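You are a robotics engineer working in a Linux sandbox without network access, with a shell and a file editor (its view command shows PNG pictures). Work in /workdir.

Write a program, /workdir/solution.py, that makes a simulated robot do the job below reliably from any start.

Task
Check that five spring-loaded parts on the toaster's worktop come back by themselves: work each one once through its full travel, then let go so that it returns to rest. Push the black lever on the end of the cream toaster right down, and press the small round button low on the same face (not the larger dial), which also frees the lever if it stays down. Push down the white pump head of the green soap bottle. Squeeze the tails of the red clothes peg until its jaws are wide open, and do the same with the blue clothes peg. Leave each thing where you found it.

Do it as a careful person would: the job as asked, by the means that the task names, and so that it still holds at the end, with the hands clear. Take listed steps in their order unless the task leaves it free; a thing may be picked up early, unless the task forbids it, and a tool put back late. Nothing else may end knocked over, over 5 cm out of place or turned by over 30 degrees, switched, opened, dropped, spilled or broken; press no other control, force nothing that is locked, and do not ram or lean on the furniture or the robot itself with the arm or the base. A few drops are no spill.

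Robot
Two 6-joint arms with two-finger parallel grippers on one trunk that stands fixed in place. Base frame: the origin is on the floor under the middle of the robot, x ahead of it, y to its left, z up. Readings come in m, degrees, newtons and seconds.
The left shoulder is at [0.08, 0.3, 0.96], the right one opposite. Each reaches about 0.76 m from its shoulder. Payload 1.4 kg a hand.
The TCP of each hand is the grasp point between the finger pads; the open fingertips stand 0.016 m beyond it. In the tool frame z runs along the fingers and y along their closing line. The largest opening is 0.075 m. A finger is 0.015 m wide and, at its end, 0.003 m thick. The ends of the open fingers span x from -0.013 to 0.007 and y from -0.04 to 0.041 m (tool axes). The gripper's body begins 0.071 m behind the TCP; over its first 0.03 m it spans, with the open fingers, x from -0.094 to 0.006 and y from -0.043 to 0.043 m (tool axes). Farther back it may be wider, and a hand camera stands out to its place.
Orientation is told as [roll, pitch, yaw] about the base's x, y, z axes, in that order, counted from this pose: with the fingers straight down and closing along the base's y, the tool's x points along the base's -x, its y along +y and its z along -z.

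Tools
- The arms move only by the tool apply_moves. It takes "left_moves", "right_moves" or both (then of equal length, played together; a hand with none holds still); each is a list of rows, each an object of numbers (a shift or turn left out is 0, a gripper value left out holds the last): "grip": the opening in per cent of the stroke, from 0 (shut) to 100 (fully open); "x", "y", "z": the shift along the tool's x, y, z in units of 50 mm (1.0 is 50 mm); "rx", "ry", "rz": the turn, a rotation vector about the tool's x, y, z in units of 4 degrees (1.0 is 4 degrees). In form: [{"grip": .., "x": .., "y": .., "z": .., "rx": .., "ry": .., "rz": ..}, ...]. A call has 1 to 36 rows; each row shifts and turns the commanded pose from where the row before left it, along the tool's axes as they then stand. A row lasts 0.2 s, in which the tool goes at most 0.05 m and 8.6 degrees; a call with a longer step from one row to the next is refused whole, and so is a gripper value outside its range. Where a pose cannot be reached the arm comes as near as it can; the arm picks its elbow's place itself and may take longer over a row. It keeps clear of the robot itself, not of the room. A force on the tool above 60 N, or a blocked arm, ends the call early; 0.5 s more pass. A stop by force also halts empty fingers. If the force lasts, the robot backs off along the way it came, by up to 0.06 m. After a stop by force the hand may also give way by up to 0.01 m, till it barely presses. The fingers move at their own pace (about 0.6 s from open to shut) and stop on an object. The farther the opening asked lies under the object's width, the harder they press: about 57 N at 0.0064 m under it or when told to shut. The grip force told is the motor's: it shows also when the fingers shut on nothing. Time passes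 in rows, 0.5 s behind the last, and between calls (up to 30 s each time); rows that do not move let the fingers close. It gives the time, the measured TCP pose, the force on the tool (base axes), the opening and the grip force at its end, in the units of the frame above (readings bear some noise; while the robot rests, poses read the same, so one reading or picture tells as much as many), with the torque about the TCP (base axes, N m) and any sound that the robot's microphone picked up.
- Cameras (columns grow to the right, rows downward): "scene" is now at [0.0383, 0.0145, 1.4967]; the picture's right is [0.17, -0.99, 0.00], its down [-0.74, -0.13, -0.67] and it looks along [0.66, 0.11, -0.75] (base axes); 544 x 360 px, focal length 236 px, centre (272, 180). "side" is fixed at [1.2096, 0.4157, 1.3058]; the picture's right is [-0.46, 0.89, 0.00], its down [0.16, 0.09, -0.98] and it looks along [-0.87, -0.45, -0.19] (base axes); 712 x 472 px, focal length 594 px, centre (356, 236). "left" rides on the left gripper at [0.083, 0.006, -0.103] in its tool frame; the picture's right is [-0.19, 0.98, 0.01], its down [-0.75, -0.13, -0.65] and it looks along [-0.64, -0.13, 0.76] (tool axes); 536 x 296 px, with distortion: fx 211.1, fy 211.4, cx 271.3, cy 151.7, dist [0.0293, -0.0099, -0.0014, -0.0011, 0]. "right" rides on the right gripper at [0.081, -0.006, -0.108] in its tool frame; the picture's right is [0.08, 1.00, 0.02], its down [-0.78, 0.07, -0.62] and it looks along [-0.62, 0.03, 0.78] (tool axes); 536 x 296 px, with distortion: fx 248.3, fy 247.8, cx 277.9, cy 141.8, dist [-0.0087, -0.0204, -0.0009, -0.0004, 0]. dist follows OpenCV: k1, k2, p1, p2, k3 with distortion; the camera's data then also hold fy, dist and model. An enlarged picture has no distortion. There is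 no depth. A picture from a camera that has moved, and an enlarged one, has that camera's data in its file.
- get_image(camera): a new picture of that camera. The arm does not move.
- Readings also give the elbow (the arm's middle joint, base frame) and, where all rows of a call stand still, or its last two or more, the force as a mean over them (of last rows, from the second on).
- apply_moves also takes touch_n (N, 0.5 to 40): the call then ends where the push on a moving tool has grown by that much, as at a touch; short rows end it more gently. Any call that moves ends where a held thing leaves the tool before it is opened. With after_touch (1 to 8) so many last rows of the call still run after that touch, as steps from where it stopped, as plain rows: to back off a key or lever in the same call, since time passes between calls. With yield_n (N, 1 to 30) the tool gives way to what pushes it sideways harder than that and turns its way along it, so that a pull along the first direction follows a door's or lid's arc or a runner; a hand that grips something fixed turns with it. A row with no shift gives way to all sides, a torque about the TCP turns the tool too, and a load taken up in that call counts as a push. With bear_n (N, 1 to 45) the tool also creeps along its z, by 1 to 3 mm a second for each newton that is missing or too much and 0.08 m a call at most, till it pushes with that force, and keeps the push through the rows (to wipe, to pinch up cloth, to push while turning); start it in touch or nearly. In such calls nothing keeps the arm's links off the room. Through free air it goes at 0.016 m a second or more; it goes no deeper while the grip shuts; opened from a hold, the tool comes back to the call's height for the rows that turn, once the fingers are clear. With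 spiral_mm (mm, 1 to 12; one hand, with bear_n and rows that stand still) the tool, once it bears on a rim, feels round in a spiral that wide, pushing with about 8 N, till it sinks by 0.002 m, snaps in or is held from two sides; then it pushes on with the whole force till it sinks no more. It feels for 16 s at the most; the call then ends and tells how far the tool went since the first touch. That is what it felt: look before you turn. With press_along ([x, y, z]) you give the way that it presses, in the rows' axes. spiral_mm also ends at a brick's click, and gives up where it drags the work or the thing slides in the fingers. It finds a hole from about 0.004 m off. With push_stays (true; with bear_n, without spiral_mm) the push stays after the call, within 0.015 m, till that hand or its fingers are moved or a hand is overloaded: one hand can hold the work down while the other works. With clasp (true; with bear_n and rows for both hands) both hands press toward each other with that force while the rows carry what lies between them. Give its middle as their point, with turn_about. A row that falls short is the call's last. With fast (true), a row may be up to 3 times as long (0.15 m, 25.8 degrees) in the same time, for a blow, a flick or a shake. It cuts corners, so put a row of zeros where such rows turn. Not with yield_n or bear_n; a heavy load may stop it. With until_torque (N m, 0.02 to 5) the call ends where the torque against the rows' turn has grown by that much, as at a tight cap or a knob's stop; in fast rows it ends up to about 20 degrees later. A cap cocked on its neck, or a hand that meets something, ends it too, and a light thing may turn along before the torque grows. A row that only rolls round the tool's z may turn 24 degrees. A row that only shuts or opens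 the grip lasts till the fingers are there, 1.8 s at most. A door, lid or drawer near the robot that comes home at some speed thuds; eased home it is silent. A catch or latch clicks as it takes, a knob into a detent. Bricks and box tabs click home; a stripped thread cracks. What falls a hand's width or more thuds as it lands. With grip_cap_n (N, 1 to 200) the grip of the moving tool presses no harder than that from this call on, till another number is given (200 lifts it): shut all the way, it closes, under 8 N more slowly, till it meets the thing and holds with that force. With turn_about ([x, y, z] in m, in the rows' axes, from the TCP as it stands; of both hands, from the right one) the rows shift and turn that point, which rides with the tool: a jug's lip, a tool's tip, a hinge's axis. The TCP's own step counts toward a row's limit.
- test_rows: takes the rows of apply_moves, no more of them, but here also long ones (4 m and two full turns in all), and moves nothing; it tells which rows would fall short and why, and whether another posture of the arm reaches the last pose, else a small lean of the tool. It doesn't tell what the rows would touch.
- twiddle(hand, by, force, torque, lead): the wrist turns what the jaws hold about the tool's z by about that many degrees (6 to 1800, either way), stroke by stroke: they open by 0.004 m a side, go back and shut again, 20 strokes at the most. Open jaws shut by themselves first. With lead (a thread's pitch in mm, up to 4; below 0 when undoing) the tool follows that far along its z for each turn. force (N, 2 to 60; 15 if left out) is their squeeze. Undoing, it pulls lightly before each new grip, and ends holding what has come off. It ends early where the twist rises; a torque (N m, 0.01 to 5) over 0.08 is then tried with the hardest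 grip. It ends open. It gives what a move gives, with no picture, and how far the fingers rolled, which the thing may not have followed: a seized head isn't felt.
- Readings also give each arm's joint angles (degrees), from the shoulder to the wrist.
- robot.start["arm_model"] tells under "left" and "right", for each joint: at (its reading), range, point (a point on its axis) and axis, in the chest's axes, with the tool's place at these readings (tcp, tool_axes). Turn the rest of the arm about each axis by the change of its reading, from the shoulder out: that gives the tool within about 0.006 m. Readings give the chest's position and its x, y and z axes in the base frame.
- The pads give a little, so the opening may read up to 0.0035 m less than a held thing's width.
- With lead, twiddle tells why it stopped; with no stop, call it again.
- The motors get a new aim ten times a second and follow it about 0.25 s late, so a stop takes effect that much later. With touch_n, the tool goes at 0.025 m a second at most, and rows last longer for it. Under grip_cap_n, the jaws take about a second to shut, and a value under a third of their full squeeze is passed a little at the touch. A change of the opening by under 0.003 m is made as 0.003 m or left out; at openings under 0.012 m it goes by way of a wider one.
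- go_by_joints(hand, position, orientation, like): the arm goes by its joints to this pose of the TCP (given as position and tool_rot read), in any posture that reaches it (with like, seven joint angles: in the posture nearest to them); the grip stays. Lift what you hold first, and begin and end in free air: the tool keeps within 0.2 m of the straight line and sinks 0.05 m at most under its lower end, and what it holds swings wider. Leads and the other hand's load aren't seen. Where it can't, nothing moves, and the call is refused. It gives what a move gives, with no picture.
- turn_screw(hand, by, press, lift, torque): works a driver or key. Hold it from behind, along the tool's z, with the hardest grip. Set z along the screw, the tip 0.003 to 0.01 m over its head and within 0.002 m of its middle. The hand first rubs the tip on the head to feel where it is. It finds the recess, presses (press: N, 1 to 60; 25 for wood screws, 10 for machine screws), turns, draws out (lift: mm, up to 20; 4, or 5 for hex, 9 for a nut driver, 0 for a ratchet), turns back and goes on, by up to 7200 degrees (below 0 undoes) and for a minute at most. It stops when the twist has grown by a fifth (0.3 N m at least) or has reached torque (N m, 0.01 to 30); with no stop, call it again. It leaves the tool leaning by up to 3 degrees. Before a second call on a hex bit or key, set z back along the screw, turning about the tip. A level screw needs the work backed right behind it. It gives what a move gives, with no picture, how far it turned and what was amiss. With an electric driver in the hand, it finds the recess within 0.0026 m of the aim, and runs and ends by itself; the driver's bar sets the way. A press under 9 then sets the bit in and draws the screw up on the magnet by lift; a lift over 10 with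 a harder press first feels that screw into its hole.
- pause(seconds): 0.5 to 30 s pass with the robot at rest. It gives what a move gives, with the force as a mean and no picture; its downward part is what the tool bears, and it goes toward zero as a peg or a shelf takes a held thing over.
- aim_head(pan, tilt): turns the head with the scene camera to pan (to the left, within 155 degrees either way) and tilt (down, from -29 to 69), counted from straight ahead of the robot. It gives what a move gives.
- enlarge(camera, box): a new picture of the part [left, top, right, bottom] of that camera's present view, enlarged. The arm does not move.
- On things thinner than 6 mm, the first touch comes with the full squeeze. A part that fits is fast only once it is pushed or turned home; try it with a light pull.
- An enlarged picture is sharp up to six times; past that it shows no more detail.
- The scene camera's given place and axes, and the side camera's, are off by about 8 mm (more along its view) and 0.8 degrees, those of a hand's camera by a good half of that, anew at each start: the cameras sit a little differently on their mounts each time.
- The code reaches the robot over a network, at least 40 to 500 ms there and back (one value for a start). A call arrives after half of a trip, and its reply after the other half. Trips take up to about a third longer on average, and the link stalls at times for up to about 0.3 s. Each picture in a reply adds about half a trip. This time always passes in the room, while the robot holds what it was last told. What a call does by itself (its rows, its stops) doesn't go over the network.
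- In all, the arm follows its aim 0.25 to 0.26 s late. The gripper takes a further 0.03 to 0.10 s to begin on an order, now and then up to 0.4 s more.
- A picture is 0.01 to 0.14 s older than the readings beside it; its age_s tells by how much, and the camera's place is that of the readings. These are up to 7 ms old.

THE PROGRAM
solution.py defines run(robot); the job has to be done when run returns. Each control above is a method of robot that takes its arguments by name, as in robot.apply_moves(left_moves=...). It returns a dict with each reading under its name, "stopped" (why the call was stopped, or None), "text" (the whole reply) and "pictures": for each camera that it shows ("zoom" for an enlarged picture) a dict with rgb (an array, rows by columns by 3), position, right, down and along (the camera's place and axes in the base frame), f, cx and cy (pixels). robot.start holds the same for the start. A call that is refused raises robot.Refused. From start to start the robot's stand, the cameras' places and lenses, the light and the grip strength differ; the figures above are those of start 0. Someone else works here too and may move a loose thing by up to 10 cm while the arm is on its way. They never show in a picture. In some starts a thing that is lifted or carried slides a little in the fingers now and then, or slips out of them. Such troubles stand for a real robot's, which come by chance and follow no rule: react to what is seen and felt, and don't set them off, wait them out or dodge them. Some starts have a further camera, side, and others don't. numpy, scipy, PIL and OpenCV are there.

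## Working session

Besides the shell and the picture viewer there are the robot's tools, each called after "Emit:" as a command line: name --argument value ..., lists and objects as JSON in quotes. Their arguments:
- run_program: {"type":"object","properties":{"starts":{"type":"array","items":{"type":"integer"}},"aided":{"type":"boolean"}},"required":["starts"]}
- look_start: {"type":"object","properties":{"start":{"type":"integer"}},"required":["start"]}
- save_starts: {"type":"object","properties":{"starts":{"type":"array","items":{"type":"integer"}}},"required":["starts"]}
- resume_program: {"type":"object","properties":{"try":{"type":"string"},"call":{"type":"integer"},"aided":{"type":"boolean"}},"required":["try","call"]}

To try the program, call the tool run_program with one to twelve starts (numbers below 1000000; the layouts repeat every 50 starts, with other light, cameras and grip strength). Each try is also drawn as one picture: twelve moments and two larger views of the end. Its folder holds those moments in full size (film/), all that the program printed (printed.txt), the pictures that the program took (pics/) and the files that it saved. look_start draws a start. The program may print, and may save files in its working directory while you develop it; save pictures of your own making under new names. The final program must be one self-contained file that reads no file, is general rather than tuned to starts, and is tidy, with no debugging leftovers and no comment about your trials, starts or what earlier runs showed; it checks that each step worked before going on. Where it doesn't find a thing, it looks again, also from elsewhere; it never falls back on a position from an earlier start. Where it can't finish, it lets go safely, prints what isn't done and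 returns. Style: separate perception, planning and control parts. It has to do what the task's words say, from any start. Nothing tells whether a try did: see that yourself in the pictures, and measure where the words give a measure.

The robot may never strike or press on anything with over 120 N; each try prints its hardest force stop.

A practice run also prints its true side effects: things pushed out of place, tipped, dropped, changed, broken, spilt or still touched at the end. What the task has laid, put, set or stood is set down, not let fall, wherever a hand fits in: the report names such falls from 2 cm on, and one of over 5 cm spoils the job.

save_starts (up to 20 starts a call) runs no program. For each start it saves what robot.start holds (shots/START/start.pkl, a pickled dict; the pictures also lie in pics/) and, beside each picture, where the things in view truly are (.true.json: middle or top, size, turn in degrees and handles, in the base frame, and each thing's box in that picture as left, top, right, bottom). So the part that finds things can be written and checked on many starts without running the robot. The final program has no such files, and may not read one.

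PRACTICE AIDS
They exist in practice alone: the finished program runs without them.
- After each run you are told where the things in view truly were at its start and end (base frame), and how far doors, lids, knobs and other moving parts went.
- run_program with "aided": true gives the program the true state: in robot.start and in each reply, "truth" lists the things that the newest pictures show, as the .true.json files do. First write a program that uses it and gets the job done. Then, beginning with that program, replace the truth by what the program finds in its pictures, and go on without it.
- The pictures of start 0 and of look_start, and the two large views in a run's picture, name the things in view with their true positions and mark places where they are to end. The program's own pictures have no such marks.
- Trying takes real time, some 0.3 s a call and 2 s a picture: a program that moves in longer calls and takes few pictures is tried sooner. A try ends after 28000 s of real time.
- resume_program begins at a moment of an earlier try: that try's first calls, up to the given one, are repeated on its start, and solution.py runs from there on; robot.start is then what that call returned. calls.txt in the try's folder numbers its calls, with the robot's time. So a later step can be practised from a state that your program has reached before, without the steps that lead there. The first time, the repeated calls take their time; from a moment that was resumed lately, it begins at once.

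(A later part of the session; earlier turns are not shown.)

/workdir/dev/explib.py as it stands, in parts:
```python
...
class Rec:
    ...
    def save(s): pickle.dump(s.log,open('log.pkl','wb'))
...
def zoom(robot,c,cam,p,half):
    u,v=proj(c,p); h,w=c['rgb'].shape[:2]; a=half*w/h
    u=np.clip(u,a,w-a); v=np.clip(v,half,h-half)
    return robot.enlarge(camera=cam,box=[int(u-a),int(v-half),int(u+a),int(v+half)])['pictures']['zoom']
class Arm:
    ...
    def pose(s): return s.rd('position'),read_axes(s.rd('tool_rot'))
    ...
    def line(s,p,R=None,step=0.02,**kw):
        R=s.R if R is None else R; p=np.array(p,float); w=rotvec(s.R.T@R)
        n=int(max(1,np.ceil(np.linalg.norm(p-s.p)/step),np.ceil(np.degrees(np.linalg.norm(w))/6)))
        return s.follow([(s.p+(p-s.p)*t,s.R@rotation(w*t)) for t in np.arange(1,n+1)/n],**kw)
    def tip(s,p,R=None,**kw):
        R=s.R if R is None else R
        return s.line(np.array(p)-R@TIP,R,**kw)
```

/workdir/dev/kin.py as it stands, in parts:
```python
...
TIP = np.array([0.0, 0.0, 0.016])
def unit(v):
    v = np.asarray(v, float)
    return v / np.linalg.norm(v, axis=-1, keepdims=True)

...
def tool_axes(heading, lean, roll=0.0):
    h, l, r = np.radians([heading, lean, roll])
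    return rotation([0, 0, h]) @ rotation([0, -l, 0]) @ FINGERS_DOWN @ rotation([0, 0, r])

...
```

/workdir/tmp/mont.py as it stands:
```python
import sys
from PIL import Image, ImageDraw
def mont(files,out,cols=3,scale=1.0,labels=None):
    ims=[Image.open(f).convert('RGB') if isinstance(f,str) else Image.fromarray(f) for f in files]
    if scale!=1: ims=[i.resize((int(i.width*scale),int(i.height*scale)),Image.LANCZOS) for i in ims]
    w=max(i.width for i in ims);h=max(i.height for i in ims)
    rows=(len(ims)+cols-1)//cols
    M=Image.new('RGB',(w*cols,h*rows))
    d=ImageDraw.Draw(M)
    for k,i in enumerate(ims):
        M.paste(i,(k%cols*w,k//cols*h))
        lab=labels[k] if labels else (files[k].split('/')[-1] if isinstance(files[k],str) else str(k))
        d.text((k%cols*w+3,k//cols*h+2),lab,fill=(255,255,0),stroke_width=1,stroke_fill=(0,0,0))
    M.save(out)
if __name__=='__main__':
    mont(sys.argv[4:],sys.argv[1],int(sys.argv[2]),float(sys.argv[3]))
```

View /workdir/tmp/a.png

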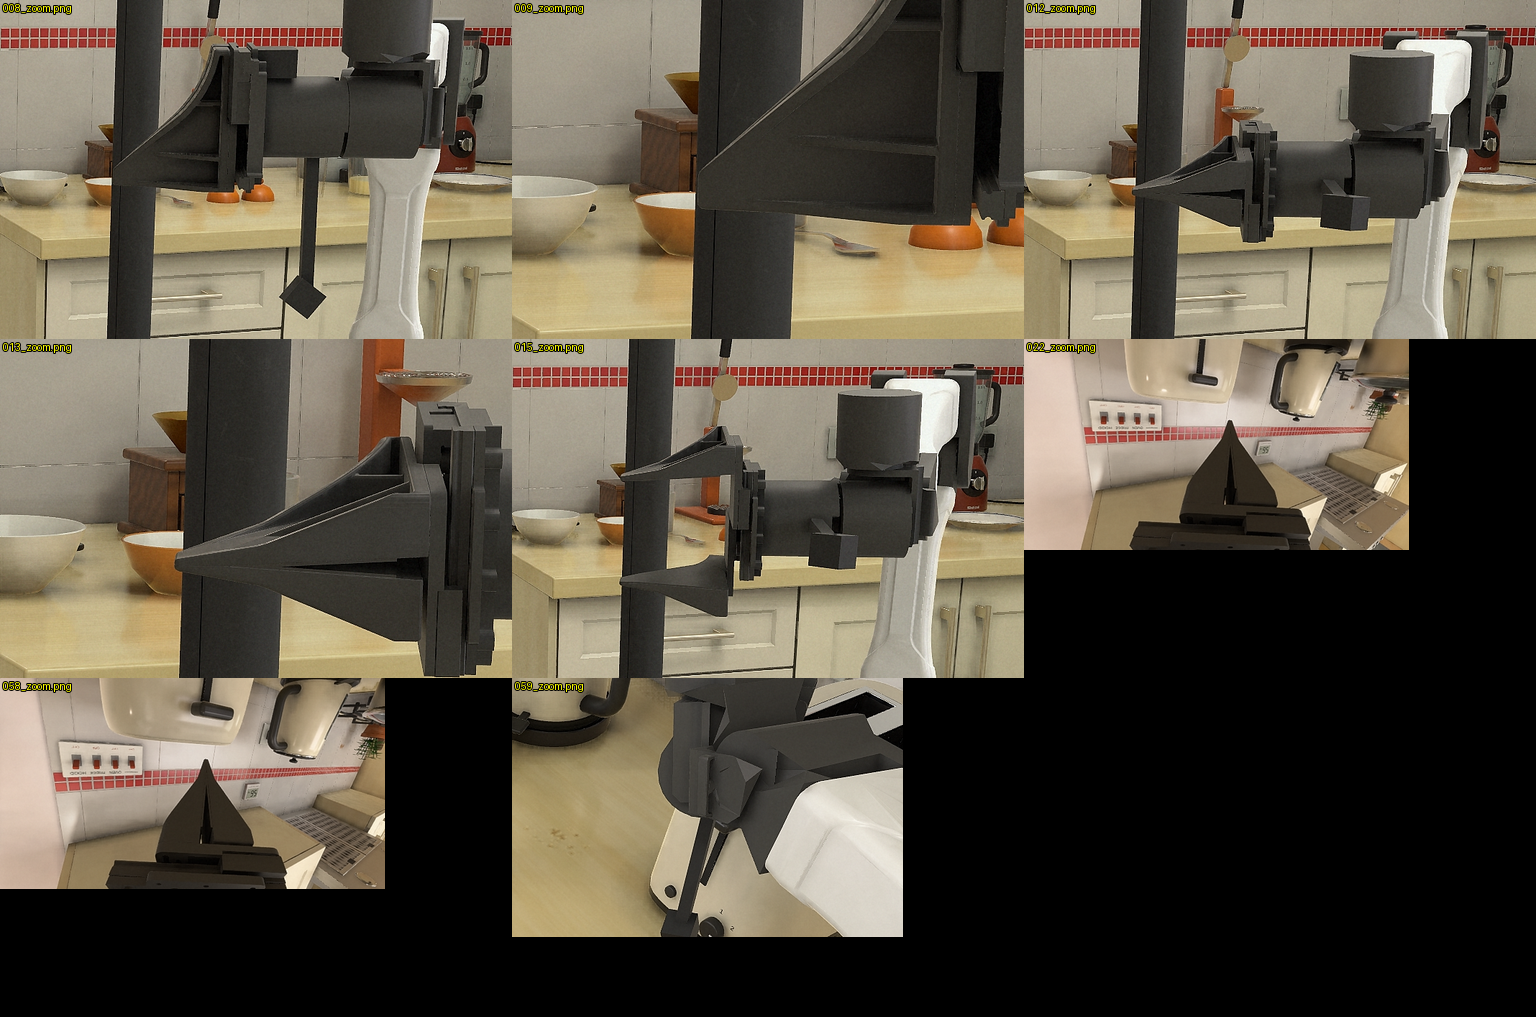

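```bash
cd /workdir; cat > tmp/bik.py <<'E'
import numpy as np, pickle, json
from scipy.spatial.transform import Rotation as Rot
FD=np.diag([-1.,1,-1])
def rotation(v):
    v=np.asarray(v,float); return Rot.from_rotvec(v.reshape(-1,3)).as_matrix().reshape(v.shape[:-1]+(3,3))
def aik(side,p,R):
    base=np.array([0.06,0.3*side,0.96])
    W=p+R@np.array([-0.044,0,-0.1664])-base
    h=np.arctan2(W[:,1],W[:,0]); r=np.hypot(W[:,0],W[:,1])
    er=np.stack([np.cos(h),np.sin(h),0*h],1); et=np.stack([-np.sin(h),np.cos(h),0*h],1)
    z=R[:,:,2]; zr=(z*er).sum(1); zt=(z*et).sum(1)
    pitch=np.arctan2(zr,z[:,2])%(2*np.pi)
    j5=np.arcsin(zt)
    a=r-0.02-0.074*np.sin(pitch); b=W[:,2]-0.074*np.cos(pitch)
    d=np.hypot(a,b); L1,L2=0.264,0.2523
    bend=np.arccos(np.clip((d*d-L1*L1-L2*L2)/(2*L1*L2),-1,1))
    q2=np.arctan2(a,b)-np.arctan2(L2*np.sin(bend),L1+L2*np.cos(bend))
    q3=bend+np.radians(13.8); q4=pitch-q2-q3
    x0=er*np.cos(pitch)[:,None]; x0[:,2]=-np.sin(pitch)
    j6=np.arctan2((np.cross(x0,R[:,:,0])*z).sum(1),(x0*R[:,:,0]).sum(1))
    return d,np.degrees(np.stack([h,q2,q3,q4,j5,j6],1))
if __name__=='__main__':
  np.set_printoptions(precision=3,suppress=True,linewidth=200)
  G=np.array(np.meshgrid([0,180],np.arange(-30,31,2.5),np.arange(-35,43,2.5),np.arange(-25,26,2.5))).reshape(4,-1).T
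  for i in range(20):
    T=json.load(open(f'shots/{i}/pics/000_scene.true.json'))['things']
    for t in T:
        if t['name']!='clothes peg': continue
        hd=t['yaw']-98
        piv=min((np.array(j['pivot']) for j in T if 'jaw' in j['name']),key=lambda p:np.linalg.norm(p-t['centre']))
        tail=piv+0.027*np.array([np.cos(np.radians(hd)),np.sin(np.radians(hd)),0])
        g=np.radians(G); Z=np.zeros(len(g))
        R=rotation(np.c_[Z,Z,np.radians(hd)+g[:,0]+g[:,1]])@rotation(np.c_[g[:,3],Z,Z])@rotation(np.c_[Z,-g[:,2],Z])@FD
        p=tail+[0,0,0.005]-R@np.array([0.001,0,0.016])
        o=[]
        for s in (1,-1):
            d,q=aik(s,p,R)
            ok=(d<0.508)&(abs(q[:,3])<84)&(abs(q[:,5])<114)
            c=np.where(ok,(G[:,1]/10)**2+(G[:,3]/7)**2+((G[:,2]-10)/40)**2,999); k=c.argmin()
            o.append(f'{c[k]:6.1f} {G[k]}'.ljust(38))
        if min(float(x.split()[0]) for x in o)>0.5: print(i,tail[:2],hd,*o)
E
python3 tmp/bik.py
```

```text
0 [ 0.553 -0.112] -59.0    2.7 [ 0.   0.  42.5 10. ]              1.2 [ 0.  5. 35.  5.]              
0 [ 0.569 -0.046] -78.0    1.4 [ 0.   5.  42.5  5. ]              2.6 [  0.  -10.  -32.5   5. ]      
1 [0.589 0.052] -87.0    1.5 [180.    2.5 -35.   -2.5]          6.8 [180.  -12.5  42.5 -15. ]      
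5 [ 0.589 -0.02 ] -61.0    0.8 [ 0.   0.  42.5  2.5]             10.4 [180.   25.  -30.  -12.5]      
13 [ 0.591 -0.035] -91.0    5.4 [ 0.  12.5 42.5 12.5]              1.8 [  0.   -2.5 -35.    5. ]      
```

```bash
cd /workdir; cat > dev/e2.py <<'E'
def run(robot):
    robot=Rec(robot)
    try: main(robot)
    finally: robot.save(); print(' \n'*1500)
def main(robot):
    L=Arm(robot,'left');A=Arm(robot,'right')
    sc=robot.start['pictures']['scene']; sd=robot.start['pictures']['side']
    T=robot.truth
    lev=np.array(T['toaster lever']['handles'][0]); n=unit(T['toaster browning dial']['axis'])
    but=np.array(T['toaster cancel button']['handles'][0]); pump=np.array(T['washing-up liquid pump head']['handles'][0])
    def now(k,arm): print('    ',k,T[k]['now'],T[k]['centre'],'tip',arm.pose()[0]+arm.pose()[1]@TIP, T['toaster']['centre'],T['washing-up liquid pump']['centre'])
    A.line(A.p+[0,0,0.1],tag='up',grip=0)
    R=tool_axes(-20,68)
    A.tip([0.5,-0.2,1.15],tool_axes(0,60),tag='via')
    A.tip(lev-0.08*n+[0,0,0.03],R,tag='pre')
    A.tip(lev+[0,0,0.035],R,tag='above')
    for k in range(14):
        A.line(A.p-[0,0,0.01],step=0.004,tag='dn')
        zoom(robot,sd,'side',lev-[0,0,.05],70); now('toaster lever',A)
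        if k in(1,8): robot.get_image(camera='right')
    A.tip(lev+[0,0,0.035],R,step=0.008,tag='above')
    zoom(robot,sd,'side',lev-[0,0,.05],70); now('toaster lever',A)
    A.tip(lev-0.08*n+[0,0,0.03],R,tag='pre')
    R=tool_axes(-30,72,80)
    A.tip(lev-0.08*n,R,tag='roll')
    A.tip(but-0.06*n,R,tag='pre'); robot.get_image(camera='right'); robot.get_image(camera='scene')
    A.tip(but-0.015*n,R,tag='pre',step=0.005); robot.get_image(camera='right')
    for k in range(7):
        A.line(A.p+0.004*n,step=0.002,tag='in')
        zoom(robot,sd,'side',but,70); now('toaster cancel button',A); now('toaster lever',A)
    A.tip(but-0.06*n,R,tag='out',step=0.005)
    A.tip([0.5,-0.15,1.15],tool_axes(0,60),tag='via')
    A.tip([0.38,-0.3,1.05],tool_axes(0,20),tag='via')
    L.line(L.p+[0,0,0.1],tag='L up',grip=0)
    L.line([0.45,0.3,1.15],tool_axes(0,45),tag='L')
    R=tool_axes(-14,70)
    L.tip(pump+[0,0,0.05],R,tag='over'); robot.get_image(camera='left')
    L.tip(pump+[0,0,0.02],R,tag='over',step=0.005); robot.get_image(camera='left')
    for k in range(9):
        L.line(L.p-[0,0,0.008],step=0.004,tag='dn')
        zoom(robot,sd,'side',pump,70); now('washing-up liquid pump head',L)
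    L.tip(pump+[0,0,0.05],R,tag='over',step=0.005)
    zoom(robot,sd,'side',pump,70); now('washing-up liquid pump head',L)
E
cat dev/kin.py dev/explib.py dev/e2.py > solution.py
```

```text
(no output)
```

Emit:
run_program --starts '[0]' --aided true

```text
start 0: the program ran to its end; ended at 122 s after 86 calls; force stops 0; side effects: none; picture: runs/004_start0/film.png
truly, at the start (base frame, m): toaster lever middle [0.712, -0.245, 1.036], slid to -0.0 (shut 0.0, open 0.076); toaster cancel button middle [0.664, -0.146, 0.948], slid to -0.0 (shut 0.0, open 0.002); washing-up liquid pump head middle [0.675, 0.133, 1.074], slid to -0.0 (shut 0.0, open 0.016); seventh clothes peg jaw middle [0.559, -0.022, 0.915], turned to -0.0 degrees (shut 0.0, open 16.0); ninth clothes peg jaw middle [0.537, -0.092, 0.915], turned to -0.0 degrees (shut 0.0, open 16.0); toaster browning dial middle [0.617, -0.184, 0.948], turned to 100.0 degrees (shut 0.0, open 250.0); clothes peg middle [0.544, -0.088, 0.915], turned 39.0 degrees; washing-up liquid pump middle [0.68, 0.15, 0.978], turned -18.0 degrees; clothes peg middle [0.568, -0.02, 0.915], turned 20.0 degrees; toaster middle [0.732, -0.269, 1.005], turned -138.0 degrees
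truly, at the end (base frame, m): toaster lever middle [0.712, -0.245, 1.036], slid to -0.0 (shut 0.0, open 0.076); toaster cancel button middle [0.664, -0.146, 0.948], slid to -0.0 (shut 0.0, open 0.002); washing-up liquid pump head middle [0.677, 0.133, 1.074], slid to -0.0 (shut 0.0, open 0.016); seventh clothes peg jaw middle [0.559, -0.022, 0.915], turned to -0.0 degrees (shut 0.0, open 16.0); ninth clothes peg jaw middle [0.537, -0.092, 0.915], turned to -0.0 degrees (shut 0.0, open 16.0); washing-up liquid pump middle [0.683, 0.15, 0.978], turned -18.0 degrees; clothes peg middle [0.568, -0.02, 0.915], turned 20.0 degrees; toaster browning dial middle [0.617, -0.184, 0.948], turned to 100.0 degrees (shut 0.0, open 250.0); saucepan lid middle [0.943, 0.183, 1.025], turned 171.0 degrees; saucepan middle [0.861, 0.196, 0.959], turned 171.0 degrees; clothes peg middle [0.544, -0.088, 0.915], turned 39.0 degrees; kettle switch middle [0.944, 0.039, 0.948], turned to 0.0 degrees (shut 0.0, open 14.0); toaster middle [0.732, -0.269, 1.005], turned -138.0 degrees; kettle lid middle [1.048, 0.001, 1.125], turned to -0.0 degrees (shut 0.0, open 82.0); kettle middle [1.026, -0.017, 1.024], turned -138.0 degrees; hood isolator switch middle [0.746, -0.495, 1.206], turned to 0.0 degrees (shut 0.0, open 50.0)
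truly, parts that move: toaster lever slides from 0 (shut) to 76 (open) mm: -0 at the start, -0 to 4.3 on the way, -0 at the end; toaster cancel button slides from 0 (shut) to 2 (open) mm: -0 at the start, -0 to 1.5 on the way, -0 at the end; washing-up liquid pump head slides from 0 (shut) to 16 (open) mm: -0 at the start, -0 to -0 on the way, -0 at the end; seventh clothes peg jaw turns from 0 (shut) to 16 (open) degrees: -0 at the start, -0 to -0 on the way, -0 at the end; ninth clothes peg jaw turns from 0 (shut) to 16 (open) degrees: -0 at the start, -0 to -0 on the way, -0 at the end; toaster browning dial turns from 0 (shut) to 250 (open) degrees: 100 at the start, 100 to 100 on the way, 100 at the end; hood isolator switch turns from 0 (shut) to 50 (open) degrees: 0 at the start, 0 to 0 on the way, 0 at the end; fridge isolator switch turns from 0 (shut) to 50 (open) degrees: 0 at the start, 0 to 0 on the way, 0 at the end
```

```bash
cd /workdir; grep -v '^ *$' runs/004_start0/printed.txt | sed -E 's/F \[[^]]*\]/F/; s/gap 0.0 [0-9.]+//; s/ +/ /g; s/None \[\]//; s/washing-up liquid //; s/toaster //'
```

```text
1 up err mm [-2.1 0. -6.6] dq [-0.1 0.5 0.9 -0.3 0. 0. ] F [-0.88 -0.13 -2.58] 
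2 via err mm [ 1.1 1.3 -2.8] dq [ 0. 0.7 -0.7 0.7 -0.3 0.2] F [4.54 0.73 4.46] 
3 pre err mm [-0.6 -1.2 2.9] dq [-0.1 -0.3 -0.2 0.3 -0.3 -0.3] F [-4.91 -4.19 -3.62] 
4 above err mm [-3.5 -0.2 0.6] dq [ 0.2 -0.4 0.4 0.6 0.4 0.3] F [-6.57 -2.75 -3.48] 
5 dn err mm [-0.4 1.1 -0.5] dq [ 0.2 0.3 -0.6 0.7 0.3 0.3] F [5.54 3.47 3.66] 
 lever -0.0 [0.712, -0.245, 1.036] tip [ 0.6326 -0.1559 1.0975] [0.732, -0.269, 1.005] [0.68, 0.15, 0.978]
7 dn err mm [ 0.6 1.7 -6.8] dq [ 0.2 0.9 -0.5 0.6 0.3 0.3] F [7.3 4.28 3.06] 
 lever -0.0 [0.712, -0.245, 1.036] tip [ 0.6335 -0.1553 1.081 ] [0.732, -0.269, 1.005] [0.68, 0.15, 0.978]
10 dn err mm [3.2 3.4 2.1] dq [ 0.3 0.7 -1.1 -0.4 0.3 0.3] F [7.3 3.99 3.84] 
 lever -0.0 [0.712, -0.245, 1.036] tip [ 0.6363 -0.1536 1.0803] [0.732, -0.269, 1.005] [0.68, 0.15, 0.978]
12 dn err mm [ 4.6 3.9 11.4] dq [ 0.3 0.2 -1.3 -1.2 0.3 0.3] F [5.86 3.59 4.34] 
 lever -0.0 [0.712, -0.245, 1.036] tip [ 0.6379 -0.153 1.0799] [0.732, -0.269, 1.005] [0.68, 0.15, 0.978]
14 dn err mm [ 6.1 4.4 20.6] dq [ 0.3 -0.4 -1.3 -2.5 0.5 0.3] F [6.79 3.83 5.36] 
 lever -0.0 [0.712, -0.245, 1.036] tip [ 0.6395 -0.1525 1.0794] [0.732, -0.269, 1.005] [0.68, 0.15, 0.978]
16 dn err mm [ 9.1 5.1 30. ] dq [ 0.3 -0.5 -1.9 -3.4 0.6 0.4] F [5.43 2.78 5.89] 
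 lever -0.0 [0.712, -0.245, 1.036] tip [ 0.6426 -0.1517 1.0792] [0.732, -0.269, 1.005] [0.68, 0.15, 0.978]
18 dn err mm [10.1 4.8 39.3] dq [ 0.2 -1.1 -2. -4.4 0.8 0.3] F [4.75 3. 6.55] 
 lever -0.0 [0.712, -0.245, 1.036] tip [ 0.6437 -0.1521 1.0788] [0.732, -0.269, 1.005] [0.68, 0.15, 0.978]
20 dn err mm [11.7 5.5 48.6] dq [ 0.2 -1.6 -2.3 -5.2 1. 0.3] F [3.87 2.4 6.83] 
 lever -0.0 [0.712, -0.245, 1.036] tip [ 0.6454 -0.1513 1.0784] [0.732, -0.269, 1.005] [0.68, 0.15, 0.978]
22 dn err mm [13.8 6. 58.3] dq [ 0.3 -2.1 -2.3 -6.5 1. 0.3] F [3.91 2.61 7.44] 
 lever -0.0 [0.712, -0.245, 1.036] tip [ 0.6476 -0.1508 1.0785] [0.732, -0.269, 1.005] [0.68, 0.15, 0.978]
25 dn err mm [15.8 7. 67.3] dq [ 0.3 -2.4 -2.6 -7.6 1.2 0.3] F [3.34 1.83 8.15] 
 lever -0.0 [0.712, -0.245, 1.036] tip [ 0.6497 -0.1498 1.0778] [0.732, -0.269, 1.005] [0.68, 0.15, 0.978]
27 dn err mm [18.3 7.8 77. ] dq [ 0.3 -2.8 -2.9 -8.7 1.2 0.3] F [3.73 2.17 8.96] 
 lever -0.0 [0.712, -0.245, 1.036] tip [ 0.6523 -0.149 1.0779] [0.732, -0.269, 1.005] [0.68, 0.15, 0.978]
29 dn err mm [18.8 8.3 85.6] dq [ 0.3 -3.3 -3.1 -9.1 1.4 0.4] F [1.76 1.49 9.87] 
 lever 0.0005 [0.712, -0.245, 1.036] tip [ 0.6529 -0.1485 1.0767] [0.732, -0.269, 1.005] [0.68, 0.15, 0.978]
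31 dn err mm [19.3 8.6 93. ] dq [ 0.3 -3.9 -3.4 -9.3 1.4 0.4] F [-0.4 0.41 9.66] 
 lever 0.0021 [0.712, -0.245, 1.034] tip [ 0.6534 -0.1482 1.0743] [0.732, -0.269, 1.005] [0.68, 0.15, 0.978]
33 dn err mm [ 19.6 8.6 100.2] dq [ 0.4 -4.5 -3.3 -9.7 1.9 0.4] F [-1.23 0.93 10.84] 
 lever 0.0043 [0.712, -0.245, 1.032] tip [ 0.6537 -0.1482 1.0717] [0.732, -0.269, 1.005] [0.68, 0.15, 0.978]
35 above err mm [-2.2 -2.2 3.2] dq [-0. -0.9 1.1 -0.6 0.5 0.3] F [-5.74 -3.23 -3.61] 
 lever -0.0 [0.712, -0.245, 1.036] tip [ 0.6309 -0.1593 1.1113] [0.732, -0.269, 1.005] [0.68, 0.15, 0.978]
37 pre err mm [ 2.1 3.9 -4.6] dq [ 0.2 1. -0.6 -0.1 -0.2 -0.2] F [5.41 3.38 1.56] 
38 roll err mm [-0. 0.4 5.8] dq [-0. -0.4 -0.6 0.3 -0.4 -0.1] F [-0.21 -1.14 0.87] 
39 pre err mm [-1.8 1.4 10. ] dq [ 0.3 -1.1 -0.2 0.9 0.3 0.5] F [-1.36 0.36 2.52] 
42 pre err mm [-5.4 -0.5 2.3] dq [ 0.3 -1.1 1. 0.9 0.3 0.5] F [-5.76 -2.71 0.64] 
44 in err mm [-5.3 0.5 2.5] dq [ 0.4 -1.1 0.9 0.8 0.4 0.6] F [-4.34 -1.85 1.05] 
 cancel button -0.0 [0.664, -0.146, 0.948] tip [ 0.6503 -0.1363 0.9504] [0.732, -0.269, 1.005] [0.68, 0.15, 0.978]
 lever -0.0 [0.712, -0.245, 1.036] tip [ 0.6503 -0.1363 0.9504] [0.732, -0.269, 1.005] [0.68, 0.15, 0.978]
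46 in err mm [-5.4 0.2 1.5] dq [ 0.3 -1. 1. 0.8 0.4 0.6] F [-6.3 -2.19 0.59] 
 cancel button -0.0 [0.664, -0.146, 0.948] tip [ 0.6529 -0.1397 0.9494] [0.732, -0.269, 1.005] [0.68, 0.15, 0.978]
 lever -0.0 [0.712, -0.245, 1.036] tip [ 0.6529 -0.1397 0.9494] [0.732, -0.269, 1.005] [0.68, 0.15, 0.978]
48 in err mm [-5. 0.2 2.4] dq [ 0.4 -1.1 0.9 0.8 0.4 0.5] F [-4.55 -1.57 0.91] 
 cancel button -0.0 [0.664, -0.146, 0.948] tip [ 0.6559 -0.1427 0.9503] [0.732, -0.269, 1.005] [0.68, 0.15, 0.978]
 lever -0.0 [0.712, -0.245, 1.036] tip [ 0.6559 -0.1427 0.9503] [0.732, -0.269, 1.005] [0.68, 0.15, 0.978]
50 in err mm [-4.6 1.4 3.1] dq [ 0.4 -0.9 0.5 1. 0.4 0.6] F [-6.01 -2.79 0.69] 
 cancel button -0.0 [0.664, -0.146, 0.948] tip [ 0.659 -0.1443 0.951 ] [0.732, -0.269, 1.005] [0.68, 0.15, 0.978]
 lever -0.0 [0.712, -0.245, 1.036] tip [ 0.659 -0.1443 0.951 ] [0.732, -0.269, 1.005] [0.68, 0.15, 0.978]
52 in err mm [-4.5 0.3 2.4] dq [ 0.4 -0.9 0.8 0.9 0.3 0.5] F [-4.82 -1.66 0.87] 
 cancel button -0.0 [0.664, -0.146, 0.948] tip [ 0.6618 -0.1484 0.9503] [0.732, -0.269, 1.005] [0.68, 0.15, 0.978]
 lever -0.0 [0.712, -0.245, 1.036] tip [ 0.6618 -0.1484 0.9503] [0.732, -0.269, 1.005] [0.68, 0.15, 0.978]
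54 in err mm [-5.6 3.3 3. ] dq [ 0.5 -1.1 0.9 0.9 0.2 0.5] F [-7.29 -2.46 0.8 ] 
 cancel button 0.0002 [0.664, -0.147, 0.948] tip [ 0.6634 -0.1484 0.9509] [0.732, -0.269, 1.005] [0.68, 0.15, 0.978]
 lever -0.0 [0.712, -0.245, 1.036] tip [ 0.6634 -0.1484 0.9509] [0.732, -0.269, 1.005] [0.68, 0.15, 0.978]
56 in err mm [-6.9 6.2 0.1] dq [ 0.8 -1. 1. 1. 0. 0.4] F [-7.59 -1.59 0.75] None [('heard', 'click')]
 cancel button 0.0015 [0.665, -0.148, 0.948] tip [ 0.6648 -0.1484 0.9479] [0.732, -0.269, 1.005] [0.68, 0.15, 0.978]
 lever -0.0 [0.712, -0.245, 1.036] tip [ 0.6648 -0.1484 0.9479] [0.732, -0.269, 1.005] [0.68, 0.15, 0.978]
58 out err mm [-0.5 0.4 -4.6] dq [-0. 0.3 0.3 -0.1 -0.4 -0.1] F [ 5.76 3.18 -1.68] 
59 via err mm [-1.9 1.1 4.5] dq [ 0.4 -0.4 -0.2 0.1 0.4 0.4] F [-4.6 -2.34 -4.26] 
60 via err mm [0.1 1.9 6.3] dq [ 0.5 -0.3 -1.1 0.5 0.4 0.7] F [0.26 0.35 1.32] 
61 L up err mm [-0.5 -0.5 -3. ] dq [ 0.1 0.3 0.4 -0.2 0. -0. ] F [ 0.3 -0.01 -0.9 ] 
62 L err mm [-0.9 -1.8 -1. ] dq [ 0.2 0.3 -0.4 0.6 -0.1 -0. ] F [ 1.71 -0.31 2. ] 
63 over err mm [-1.7 3.1 2.7] dq [-0.2 -0.5 0.4 0.2 0.5 0.3] F [-8.71 2.45 -4.68] 
65 over err mm [3.7 1.7 2.5] dq [-0.1 0.7 -1.3 0.1 0.5 0.3] F [ 8.38 -1.43 4.21] 
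67 dn err mm [5.4 0.8 9.8] dq [-0.1 0.3 -1. -1.4 0.4 0.3] F [ 7.33 -1.61 3.92] 
 pump head -0.0 [0.675, 0.133, 1.074] tip [0.6856 0.1509 1.1024] [0.732, -0.269, 1.005] [0.68, 0.15, 0.978]
69 dn err mm [ 6.8 0.5 17.3] dq [-0.1 0.2 -1.5 -1.9 0.4 0.3] F [ 5.56 -0.8 4.56] 
 pump head -0.0 [0.675, 0.133, 1.074] tip [0.6871 0.1505 1.1022] [0.732, -0.269, 1.005] [0.68, 0.15, 0.978]
71 dn err mm [ 7.1 0.3 24.8] dq [-0.1 -0.3 -1.4 -2.8 0.4 0.3] F [ 6.86 -1.32 5.01] 
 pump head -0.0 [0.675, 0.133, 1.074] tip [0.6875 0.1503 1.102 ] [0.732, -0.269, 1.005] [0.68, 0.15, 0.978]
73 dn err mm [ 8.2 0.2 32.3] dq [-0.1 -0.7 -1.4 -3.7 0.4 0.3] F [ 6.34 -1.5 5.07] 
 pump head -0.0 [0.675, 0.133, 1.074] tip [0.6887 0.1502 1.1018] [0.732, -0.269, 1.005] [0.68, 0.15, 0.978]
75 dn err mm [ 9.3 -0.3 39.9] dq [-0.1 -0.9 -1.6 -4.3 0.4 0.3] F [ 6. -1.22 5.61] 
 pump head -0.0 [0.675, 0.133, 1.074] tip [0.6899 0.1497 1.1018] [0.732, -0.269, 1.005] [0.68, 0.15, 0.978]
77 dn err mm [11.2 -0.8 46.9] dq [-0.1 -1.1 -2. -5.3 0.4 0.3] F [ 6.16 -1.29 6.13] 
 pump head -0.0 [0.675, 0.133, 1.074] tip [0.6918 0.1491 1.1011] [0.732, -0.269, 1.005] [0.68, 0.15, 0.978]
79 dn err mm [13. -1.1 54.5] dq [-0.1 -1.2 -2.2 -6.1 0.4 0.3] F [ 5.78 -0.91 6.58] 
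 pump head -0.0 [0.677, 0.132, 1.074] tip [0.6937 0.1488 1.1011] [0.732, -0.269, 1.005] [0.681, 0.149, 0.978]
81 dn err mm [13.1 -1.1 61.8] dq [-0.1 -1.7 -2.3 -6.5 0.4 0.3] F [ 4.48 -0.81 6.77] 
 pump head -0.0 [0.677, 0.132, 1.075] tip [0.6938 0.1488 1.1007] [0.732, -0.269, 1.005] [0.681, 0.149, 0.978]
83 dn err mm [14. -1.7 69.5] dq [-0.1 -2. -2.4 -7.3 0.4 0.3] F [ 2.58 -0.26 6.59] 
 pump head -0.0 [0.678, 0.132, 1.075] tip [0.6948 0.1482 1.1007] [0.732, -0.269, 1.005] [0.682, 0.149, 0.978]
85 over err mm [-2.1 2.2 5.6] dq [-0.1 -0.9 0.8 -0.5 0.2 0.3] F [-10.02 2.67 -5.85] 
 pump head -0.0 [0.677, 0.133, 1.074] tip [0.678 0.1522 1.1358] [0.732, -0.269, 1.005] [0.683, 0.15, 0.978]
```

```bash
cd /workdir; cat > tmp/show.py <<'E'
import sys,pickle; sys.path.insert(0,'tmp')
from mont import mont
import glob, cv2
log=pickle.load(open(glob.glob(f'runs/{int(sys.argv[1]):03d}_*')[0]+'/log.pkl','rb'))
idx=[int(a) for a in sys.argv[4:]] or [i for i,l in enumerate(log) if l[2].get('pictures') and i]
ims=[list(log[i][2]['pictures'].values())[0]['rgb'] for i in idx]
ims=[cv2.resize(i,(544,int(544*i.shape[0]/i.shape[1])),interpolation=cv2.INTER_AREA) if i.shape[1]>544 else i for i in ims]
mont(ims,'tmp/a.png',int(sys.argv[2]),float(sys.argv[3]),[str(i) for i in idx])
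E
python3 tmp/show.py 4 3 0.9 11 40 41 57 66 84
```

```text
(no output)
```

View /workdir/tmp/a.png

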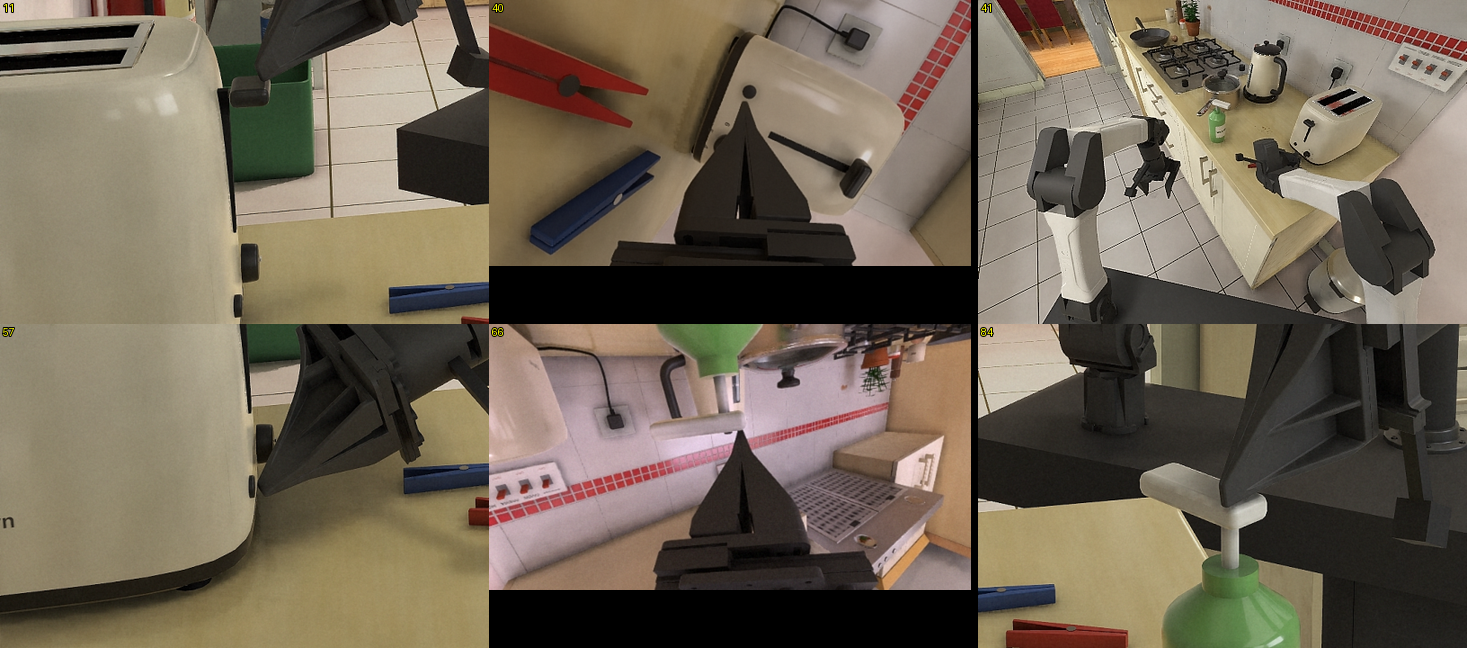

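Emit:
save_starts --starts '[50,51,60,63,100,101,110,113,1000,1001]'

```text
shots/50: start.pkl, pics/000_scene.true.json, pics/000_right.true.json, pics/000_left.true.json, pics/000_side.true.json
shots/51: start.pkl, pics/000_scene.true.json, pics/000_right.true.json, pics/000_left.true.json, pics/000_side.true.json
shots/60: start.pkl, pics/000_scene.true.json, pics/000_right.true.json, pics/000_left.true.json, pics/000_side.true.json
shots/63: start.pkl, pics/000_scene.true.json, pics/000_right.true.json, pics/000_left.true.json, pics/000_side.true.json
shots/100: start.pkl, pics/000_scene.true.json, pics/000_right.true.json, pics/000_left.true.json, pics/000_side.true.json
shots/101: start.pkl, pics/000_scene.true.json, pics/000_right.true.json, pics/000_left.true.json, pics/000_side.true.json
shots/110: start.pkl, pics/000_scene.true.json, pics/000_right.true.json, pics/000_left.true.json, pics/000_side.true.json
shots/113: start.pkl, pics/000_scene.true.json, pics/000_right.true.json, pics/000_left.true.json, pics/000_side.true.json
shots/1000: start.pkl, pics/000_scene.true.json, pics/000_right.true.json, pics/000_left.true.json, pics/000_side.true.json
shots/1001: start.pkl, pics/000_scene.true.json, pics/000_right.true.json, pics/000_left.true.json, pics/000_side.true.json
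```

```bash
cd /workdir; cat > tmp/lst.py <<'E'
import json,pickle,sys,glob
for i in map(int,sys.argv[1:]):
    d=pickle.load(open(f'shots/{i}/start.pkl','rb'))
    T={}
    for f in glob.glob(f'shots/{i}/pics/*.true.json'):
        for t in json.load(open(f))['things']:
            if t['name'] in('clothes peg','toaster','washing-up liquid pump','saucepan'): T[(t['name'][:5],-t['centre'][1])]=(t['centre'][:2],t['yaw'],t['size'][1],t['tilt'])
    print(i,len(d['pictures']),*[f'{k[0]}{v}'.replace(' ','') for k,v in sorted(T.items())])
E
python3 tmp/lst.py 0 50 100 1000 1 51 101 1001 10 60 110 13 63 113
cat > dev/e3.py <<'E'
def run(robot):
    robot=Rec(robot)
    try: main(robot)
    finally: robot.save(); print(' \n'*1500)
def main(robot):
    L=Arm(robot,'left');A=Arm(robot,'right')
    sc=robot.start['pictures']['scene']; sd=robot.start['pictures']['side']
    T=robot.truth
    pegs=sorted([t for t in robot.start['truth'] if t['name']=='clothes peg'],key=lambda t:-t['centre'][1])
    lev=np.array(T['toaster lever']['handles'][0]); pump=np.array(T['washing-up liquid pump head']['handles'][0])
    for p in (lev-[0,0,.07],pump-[0,0,.08],pegs[0]['centre'],pegs[1]['centre']): zoom(robot,sc,'scene',p,32)
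    L.line(L.p+[0,0,0.1],tag='L up')
    L.line([0.33,0.2,1.03],tool_axes(-30,20),tag='L')
    for peg,jaw,lean in zip(pegs,('seventh clothes peg jaw','ninth clothes peg jaw'),(38,10)):
        hd=peg['yaw']-97; ax=np.array([np.cos(np.radians(hd)),np.sin(np.radians(hd)),0])
        tail=np.array(T[jaw]['pivot'])+0.028*ax
        R=tool_axes(hd,lean)
        L.tip(tail+[0,0,0.07],R,tag='over',grip=100); robot.enlarge(camera='left',box=[0,0,536,296])
        L.tip(tail+[0,0,0.035],R,tag='over',step=0.005,grip=60); robot.enlarge(camera='left',box=[0,0,536,296])
        for k in range(4): L.line(L.p-[0,0,0.01],step=0.004,tag='dn')
        for cap in (0,5,10,15,25,45):
            if cap: L.line(L.p,grip=0,grip_cap_n=cap,hold=5,tag=f'cap{cap}')
            robot.enlarge(camera='left',box=[134,0,402,200]); print('   ',T[jaw]['now'],T[jaw]['pivot'])
        zoom(robot,sd,'side',tail,40)
        for g in (20,30,40,60): L.line(L.p,grip=g,hold=1)
        L.tip(tail+[0,0,0.07],R,tag='over',step=0.005)
E
cat dev/kin.py dev/explib.py dev/e3.py > solution.py
```

```text
0 4 cloth([0.568,-0.02],20.0,0.073,0) cloth([0.544,-0.088],39.0,0.073,0) toast([0.732,-0.269],-138.0,0.27,0) washi([0.68,0.15],-18.0,0.064,0)
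50 4 cloth([0.567,-0.02],20.0,0.073,0) cloth([0.544,-0.088],39.0,0.073,0) toast([0.732,-0.269],-138.0,0.27,0) washi([0.68,0.15],-18.0,0.064,0)
100 4 cloth([0.567,-0.02],20.0,0.073,0) cloth([0.544,-0.088],39.0,0.073,0) toast([0.732,-0.269],-138.0,0.27,0) washi([0.68,0.15],-18.0,0.064,0)
1000 4 cloth([0.567,-0.02],20.0,0.073,0) cloth([0.544,-0.088],39.0,0.073,0) toast([0.732,-0.269],-138.0,0.27,0) washi([0.68,0.15],-18.0,0.064,0)
1 4 cloth([0.594,0.078],11.0,0.077,0) cloth([0.501,-0.095],32.0,0.077,0) toast([0.732,-0.261],-141.0,0.27,0) washi([0.642,0.131],-53.0,0.064,0)
51 4 cloth([0.594,0.078],11.0,0.077,0) cloth([0.501,-0.095],33.0,0.077,0) toast([0.732,-0.261],-141.0,0.27,0) washi([0.642,0.131],-53.0,0.064,0)
101 4 cloth([0.594,0.078],11.0,0.077,0) cloth([0.501,-0.095],32.0,0.077,0) toast([0.732,-0.261],-141.0,0.27,0) washi([0.642,0.131],-53.0,0.064,0)
1001 4 cloth([0.594,0.078],11.0,0.077,0) cloth([0.501,-0.095],32.0,0.077,0) toast([0.732,-0.261],-141.0,0.27,0) washi([0.642,0.131],-53.0,0.064,0)
10 4 cloth([0.553,0.144],100.0,0.074,0) cloth([0.408,0.081],78.0,0.074,0) sauce([0.721,0.363],-83.0,0.178,0) toast([0.671,-0.114],-128.0,0.27,0) washi([0.546,0.207],-50.0,0.064,0)
60 4 cloth([0.553,0.144],100.0,0.074,0) cloth([0.408,0.081],78.0,0.074,0) sauce([0.721,0.363],-83.0,0.178,0) toast([0.671,-0.114],-128.0,0.27,0) washi([0.546,0.207],-50.0,0.064,0)
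110 4 cloth([0.553,0.144],100.0,0.074,0) cloth([0.408,0.081],78.0,0.074,0) sauce([0.721,0.363],-83.0,0.178,0) toast([0.671,-0.114],-128.0,0.27,0) washi([0.546,0.207],-50.0,0.064,0)
13 4 cloth([0.596,-0.01],7.0,0.074,0) cloth([0.412,-0.133],91.0,0.074,0) sauce([0.759,0.18],-115.0,0.178,0) toast([0.66,-0.26],-137.0,0.27,0) washi([0.584,0.085],-18.0,0.064,0)
63 4 cloth([0.597,-0.01],8.0,0.074,0) cloth([0.412,-0.132],91.0,0.074,0) sauce([0.759,0.18],-115.0,0.178,0) toast([0.66,-0.26],-137.0,0.27,0) washi([0.584,0.085],-18.0,0.064,0)
113 4 cloth([0.597,-0.009],8.0,0.074,0) cloth([0.412,-0.132],91.0,0.074,0) sauce([0.759,0.18],-115.0,0.178,0) toast([0.66,-0.26],-137.0,0.27,0) washi([0.584,0.085],-18.0,0.064,0)
```

Emit:
run_program --starts '[4]' --aided true

```text
start 4: the program ran to its end; ended at 73 s after 56 calls; force stops 0; side effects: none; picture: runs/006_start4/film.png
truly, at the start (base frame, m): toaster lever middle [0.597, -0.205, 1.044], slid to -0.0 (shut 0.0, open 0.076); washing-up liquid pump head middle [0.587, 0.09, 1.082], slid to -0.0 (shut 0.0, open 0.016); seventh clothes peg jaw middle [0.435, 0.014, 0.923], turned to -0.0 degrees (shut 0.0, open 16.0); ninth clothes peg jaw middle [0.335, -0.107, 0.923], turned to -0.0 degrees (shut 0.0, open 16.0); clothes peg middle [0.341, -0.1, 0.923], turned 58.0 degrees; toaster browning dial middle [0.5, -0.147, 0.956], turned to 100.0 degrees (shut 0.0, open 250.0); washing-up liquid pump middle [0.585, 0.107, 0.985], turned 6.0 degrees; clothes peg middle [0.444, 0.017, 0.923], turned 26.0 degrees; toaster middle [0.619, -0.228, 1.013], turned -136.0 degrees; saucepan middle [0.721, 0.293, 0.967], turned -154.0 degrees; saucepan lid middle [0.797, 0.329, 1.033], turned -154.0 degrees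; baking cupboard right door middle [0.372, 0.06, 0.517], turned to 0.0 degrees (shut 0.0, open 100.0)
truly, at the end (base frame, m): toaster lever middle [0.597, -0.205, 1.044], slid to -0.0 (shut 0.0, open 0.076); toaster cancel button middle [0.546, -0.108, 0.956], slid to -0.0 (shut 0.0, open 0.002); washing-up liquid pump head middle [0.587, 0.09, 1.082], slid to -0.0 (shut 0.0, open 0.016); seventh clothes peg jaw middle [0.446, 0.016, 0.923], turned to -0.0 degrees (shut 0.0, open 16.0); ninth clothes peg jaw middle [0.335, -0.107, 0.923], turned to -0.0 degrees (shut 0.0, open 16.0); clothes peg middle [0.341, -0.1, 0.923], turned 58.0 degrees; clothes peg middle [0.455, 0.018, 0.923], turned 18.0 degrees; washing-up liquid pump middle [0.585, 0.107, 0.985], turned 6.0 degrees; toaster middle [0.619, -0.228, 1.013], turned -136.0 degrees
truly, parts that move: toaster lever slides from 0 (shut) to 76 (open) mm: -0 at the start, -0 to -0 on the way, -0 at the end; washing-up liquid pump head slides from 0 (shut) to 16 (open) mm: -0 at the start, -0 to -0 on the way, -0 at the end; seventh clothes peg jaw turns from 0 (shut) to 16 (open) degrees: -0 at the start, -0 to 7.9 on the way, -0 at the end; ninth clothes peg jaw turns from 0 (shut) to 16 (open) degrees: -0 at the start, -0 to -0 on the way, -0 at the end; toaster browning dial turns from 0 (shut) to 250 (open) degrees: 100 at the start, 100 to 100 on the way, 100 at the end; baking cupboard right door turns from 0 (shut) to 100 (open) degrees: 0 at the start, 0 to 0 on the way, 0 at the end; toaster cancel button slides from 0 (shut) to 2 (open) mm: -0 at the start, -0 to -0 on the way, -0 at the end; kettle switch turns from 0 (shut) to 14 (open) degrees: 0 at the start, 0 to 0 on the way, 0 at the end
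```

```bash
cd /workdir; R=$(ls -d runs/* | tail -1); echo $R; grep -v '^ *$' $R/printed.txt | sed -E 's/dq.*gap/gap/; s/ +/ /g; s/None \[\]//'
```

```text
runs/006_start4
5 L up err mm [-0.3 0.3 -4.3] gap 0.0751 0.0 
6 L err mm [ 0.4 2.4 -1.1] gap 0.0751 0.0 
7 over err mm [-0.4 2.9 2.5] gap 0.0751 0.1 
9 over err mm [1. 1.6 3.4] gap 0.0451 0.0 
11 dn err mm [1.5 1.7 4.3] gap 0.0451 0.2 
12 dn err mm [0.8 1.6 5. ] gap 0.0451 0.1 
13 dn err mm [1.3 1.3 8.2] gap 0.0451 0.1 
14 dn err mm [ 1.2 1.2 17.2] gap 0.0448 0.1 
 -0.0 [0.439, 0.017, 0.918]
16 cap5 err mm [ 6.3 0.1 17.1] gap 0.0163 7.9 
 -0.0 [0.449, 0.019, 0.918]
18 cap10 err mm [ 6.3 0.1 17.1] gap 0.0163 7.7 
 -0.0 [0.449, 0.019, 0.918]
20 cap15 err mm [ 6.3 -0. 17.1] gap 0.0163 14.2 
 -0.0 [0.449, 0.019, 0.918]
22 cap25 err mm [ 6.3 -0. 17.1] gap 0.0152 22.2 
 1.8 [0.45, 0.019, 0.918]
24 cap45 err mm [ 6.5 -0.1 17.2] gap 0.0129 45.3 
 7.9 [0.45, 0.019, 0.918]
27 err mm [ 5.4 -0.5 17.2] gap 0.0163 7.4 
28 err mm [ 4.1 -0.9 17.1] gap 0.0222 0.1 
29 err mm [ 2.1 -1. 18.2] gap 0.0303 0.0 
30 err mm [-2.7 -1.7 18.8] gap 0.0451 0.2 
31 over err mm [-1.5 -0.3 2.4] gap 0.0451 0.0 
32 over err mm [39.4 36.4 0. ] gap 0.0751 0.0 None [('left hand out of reach, approached as far as the arm can', 'row 6 (row 6: joint 4 at its end (1 is at the shoulder); short by 0.017 m and 5.0 degrees)')]
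34 over err mm [34.3 40.5 -9.4] gap 0.0448 0.0 
36 dn err mm [34.9 39.6 -9.1] gap 0.0448 0.1 
37 dn err mm [35.8 38.7 -3.9] gap 0.0448 0.0 
38 dn err mm [35.4 38.4 5.6] gap 0.0448 0.0 
39 dn err mm [35. 38. 15.] gap 0.0448 0.1 
 -0.0 [0.337, -0.103, 0.918]
41 cap5 err mm [41.9 37.6 14.2] gap 0.0 0.1 
 -0.0 [0.337, -0.103, 0.918]
43 cap10 err mm [41.9 37.6 14.2] gap 0.0 0.2 
 -0.0 [0.337, -0.103, 0.918]
45 cap15 err mm [41.9 37.6 14.2] gap 0.0 0.4 
 -0.0 [0.337, -0.103, 0.918]
47 cap25 err mm [41.9 37.6 14.2] gap 0.0 0.3 
 -0.0 [0.337, -0.103, 0.918]
49 cap45 err mm [41.9 37.6 14.2] gap 0.0 0.7 
 -0.0 [0.337, -0.103, 0.918]
52 err mm [40.3 36.4 15.5] gap 0.0152 0.0 
53 err mm [37.4 34.2 15.8] gap 0.0229 0.0 
54 err mm [36.9 33.7 16. ] gap 0.03 0.0 
55 err mm [33.7 31.1 16.5] gap 0.0448 0.0 
56 over err mm [36.4 39.6 2.1] gap 0.0448 0.0 
```

```bash
cd /workdir; python3 tmp/show.py 6 3 0.9 8 10 15 17 25 26
```

```text
(no output)
```

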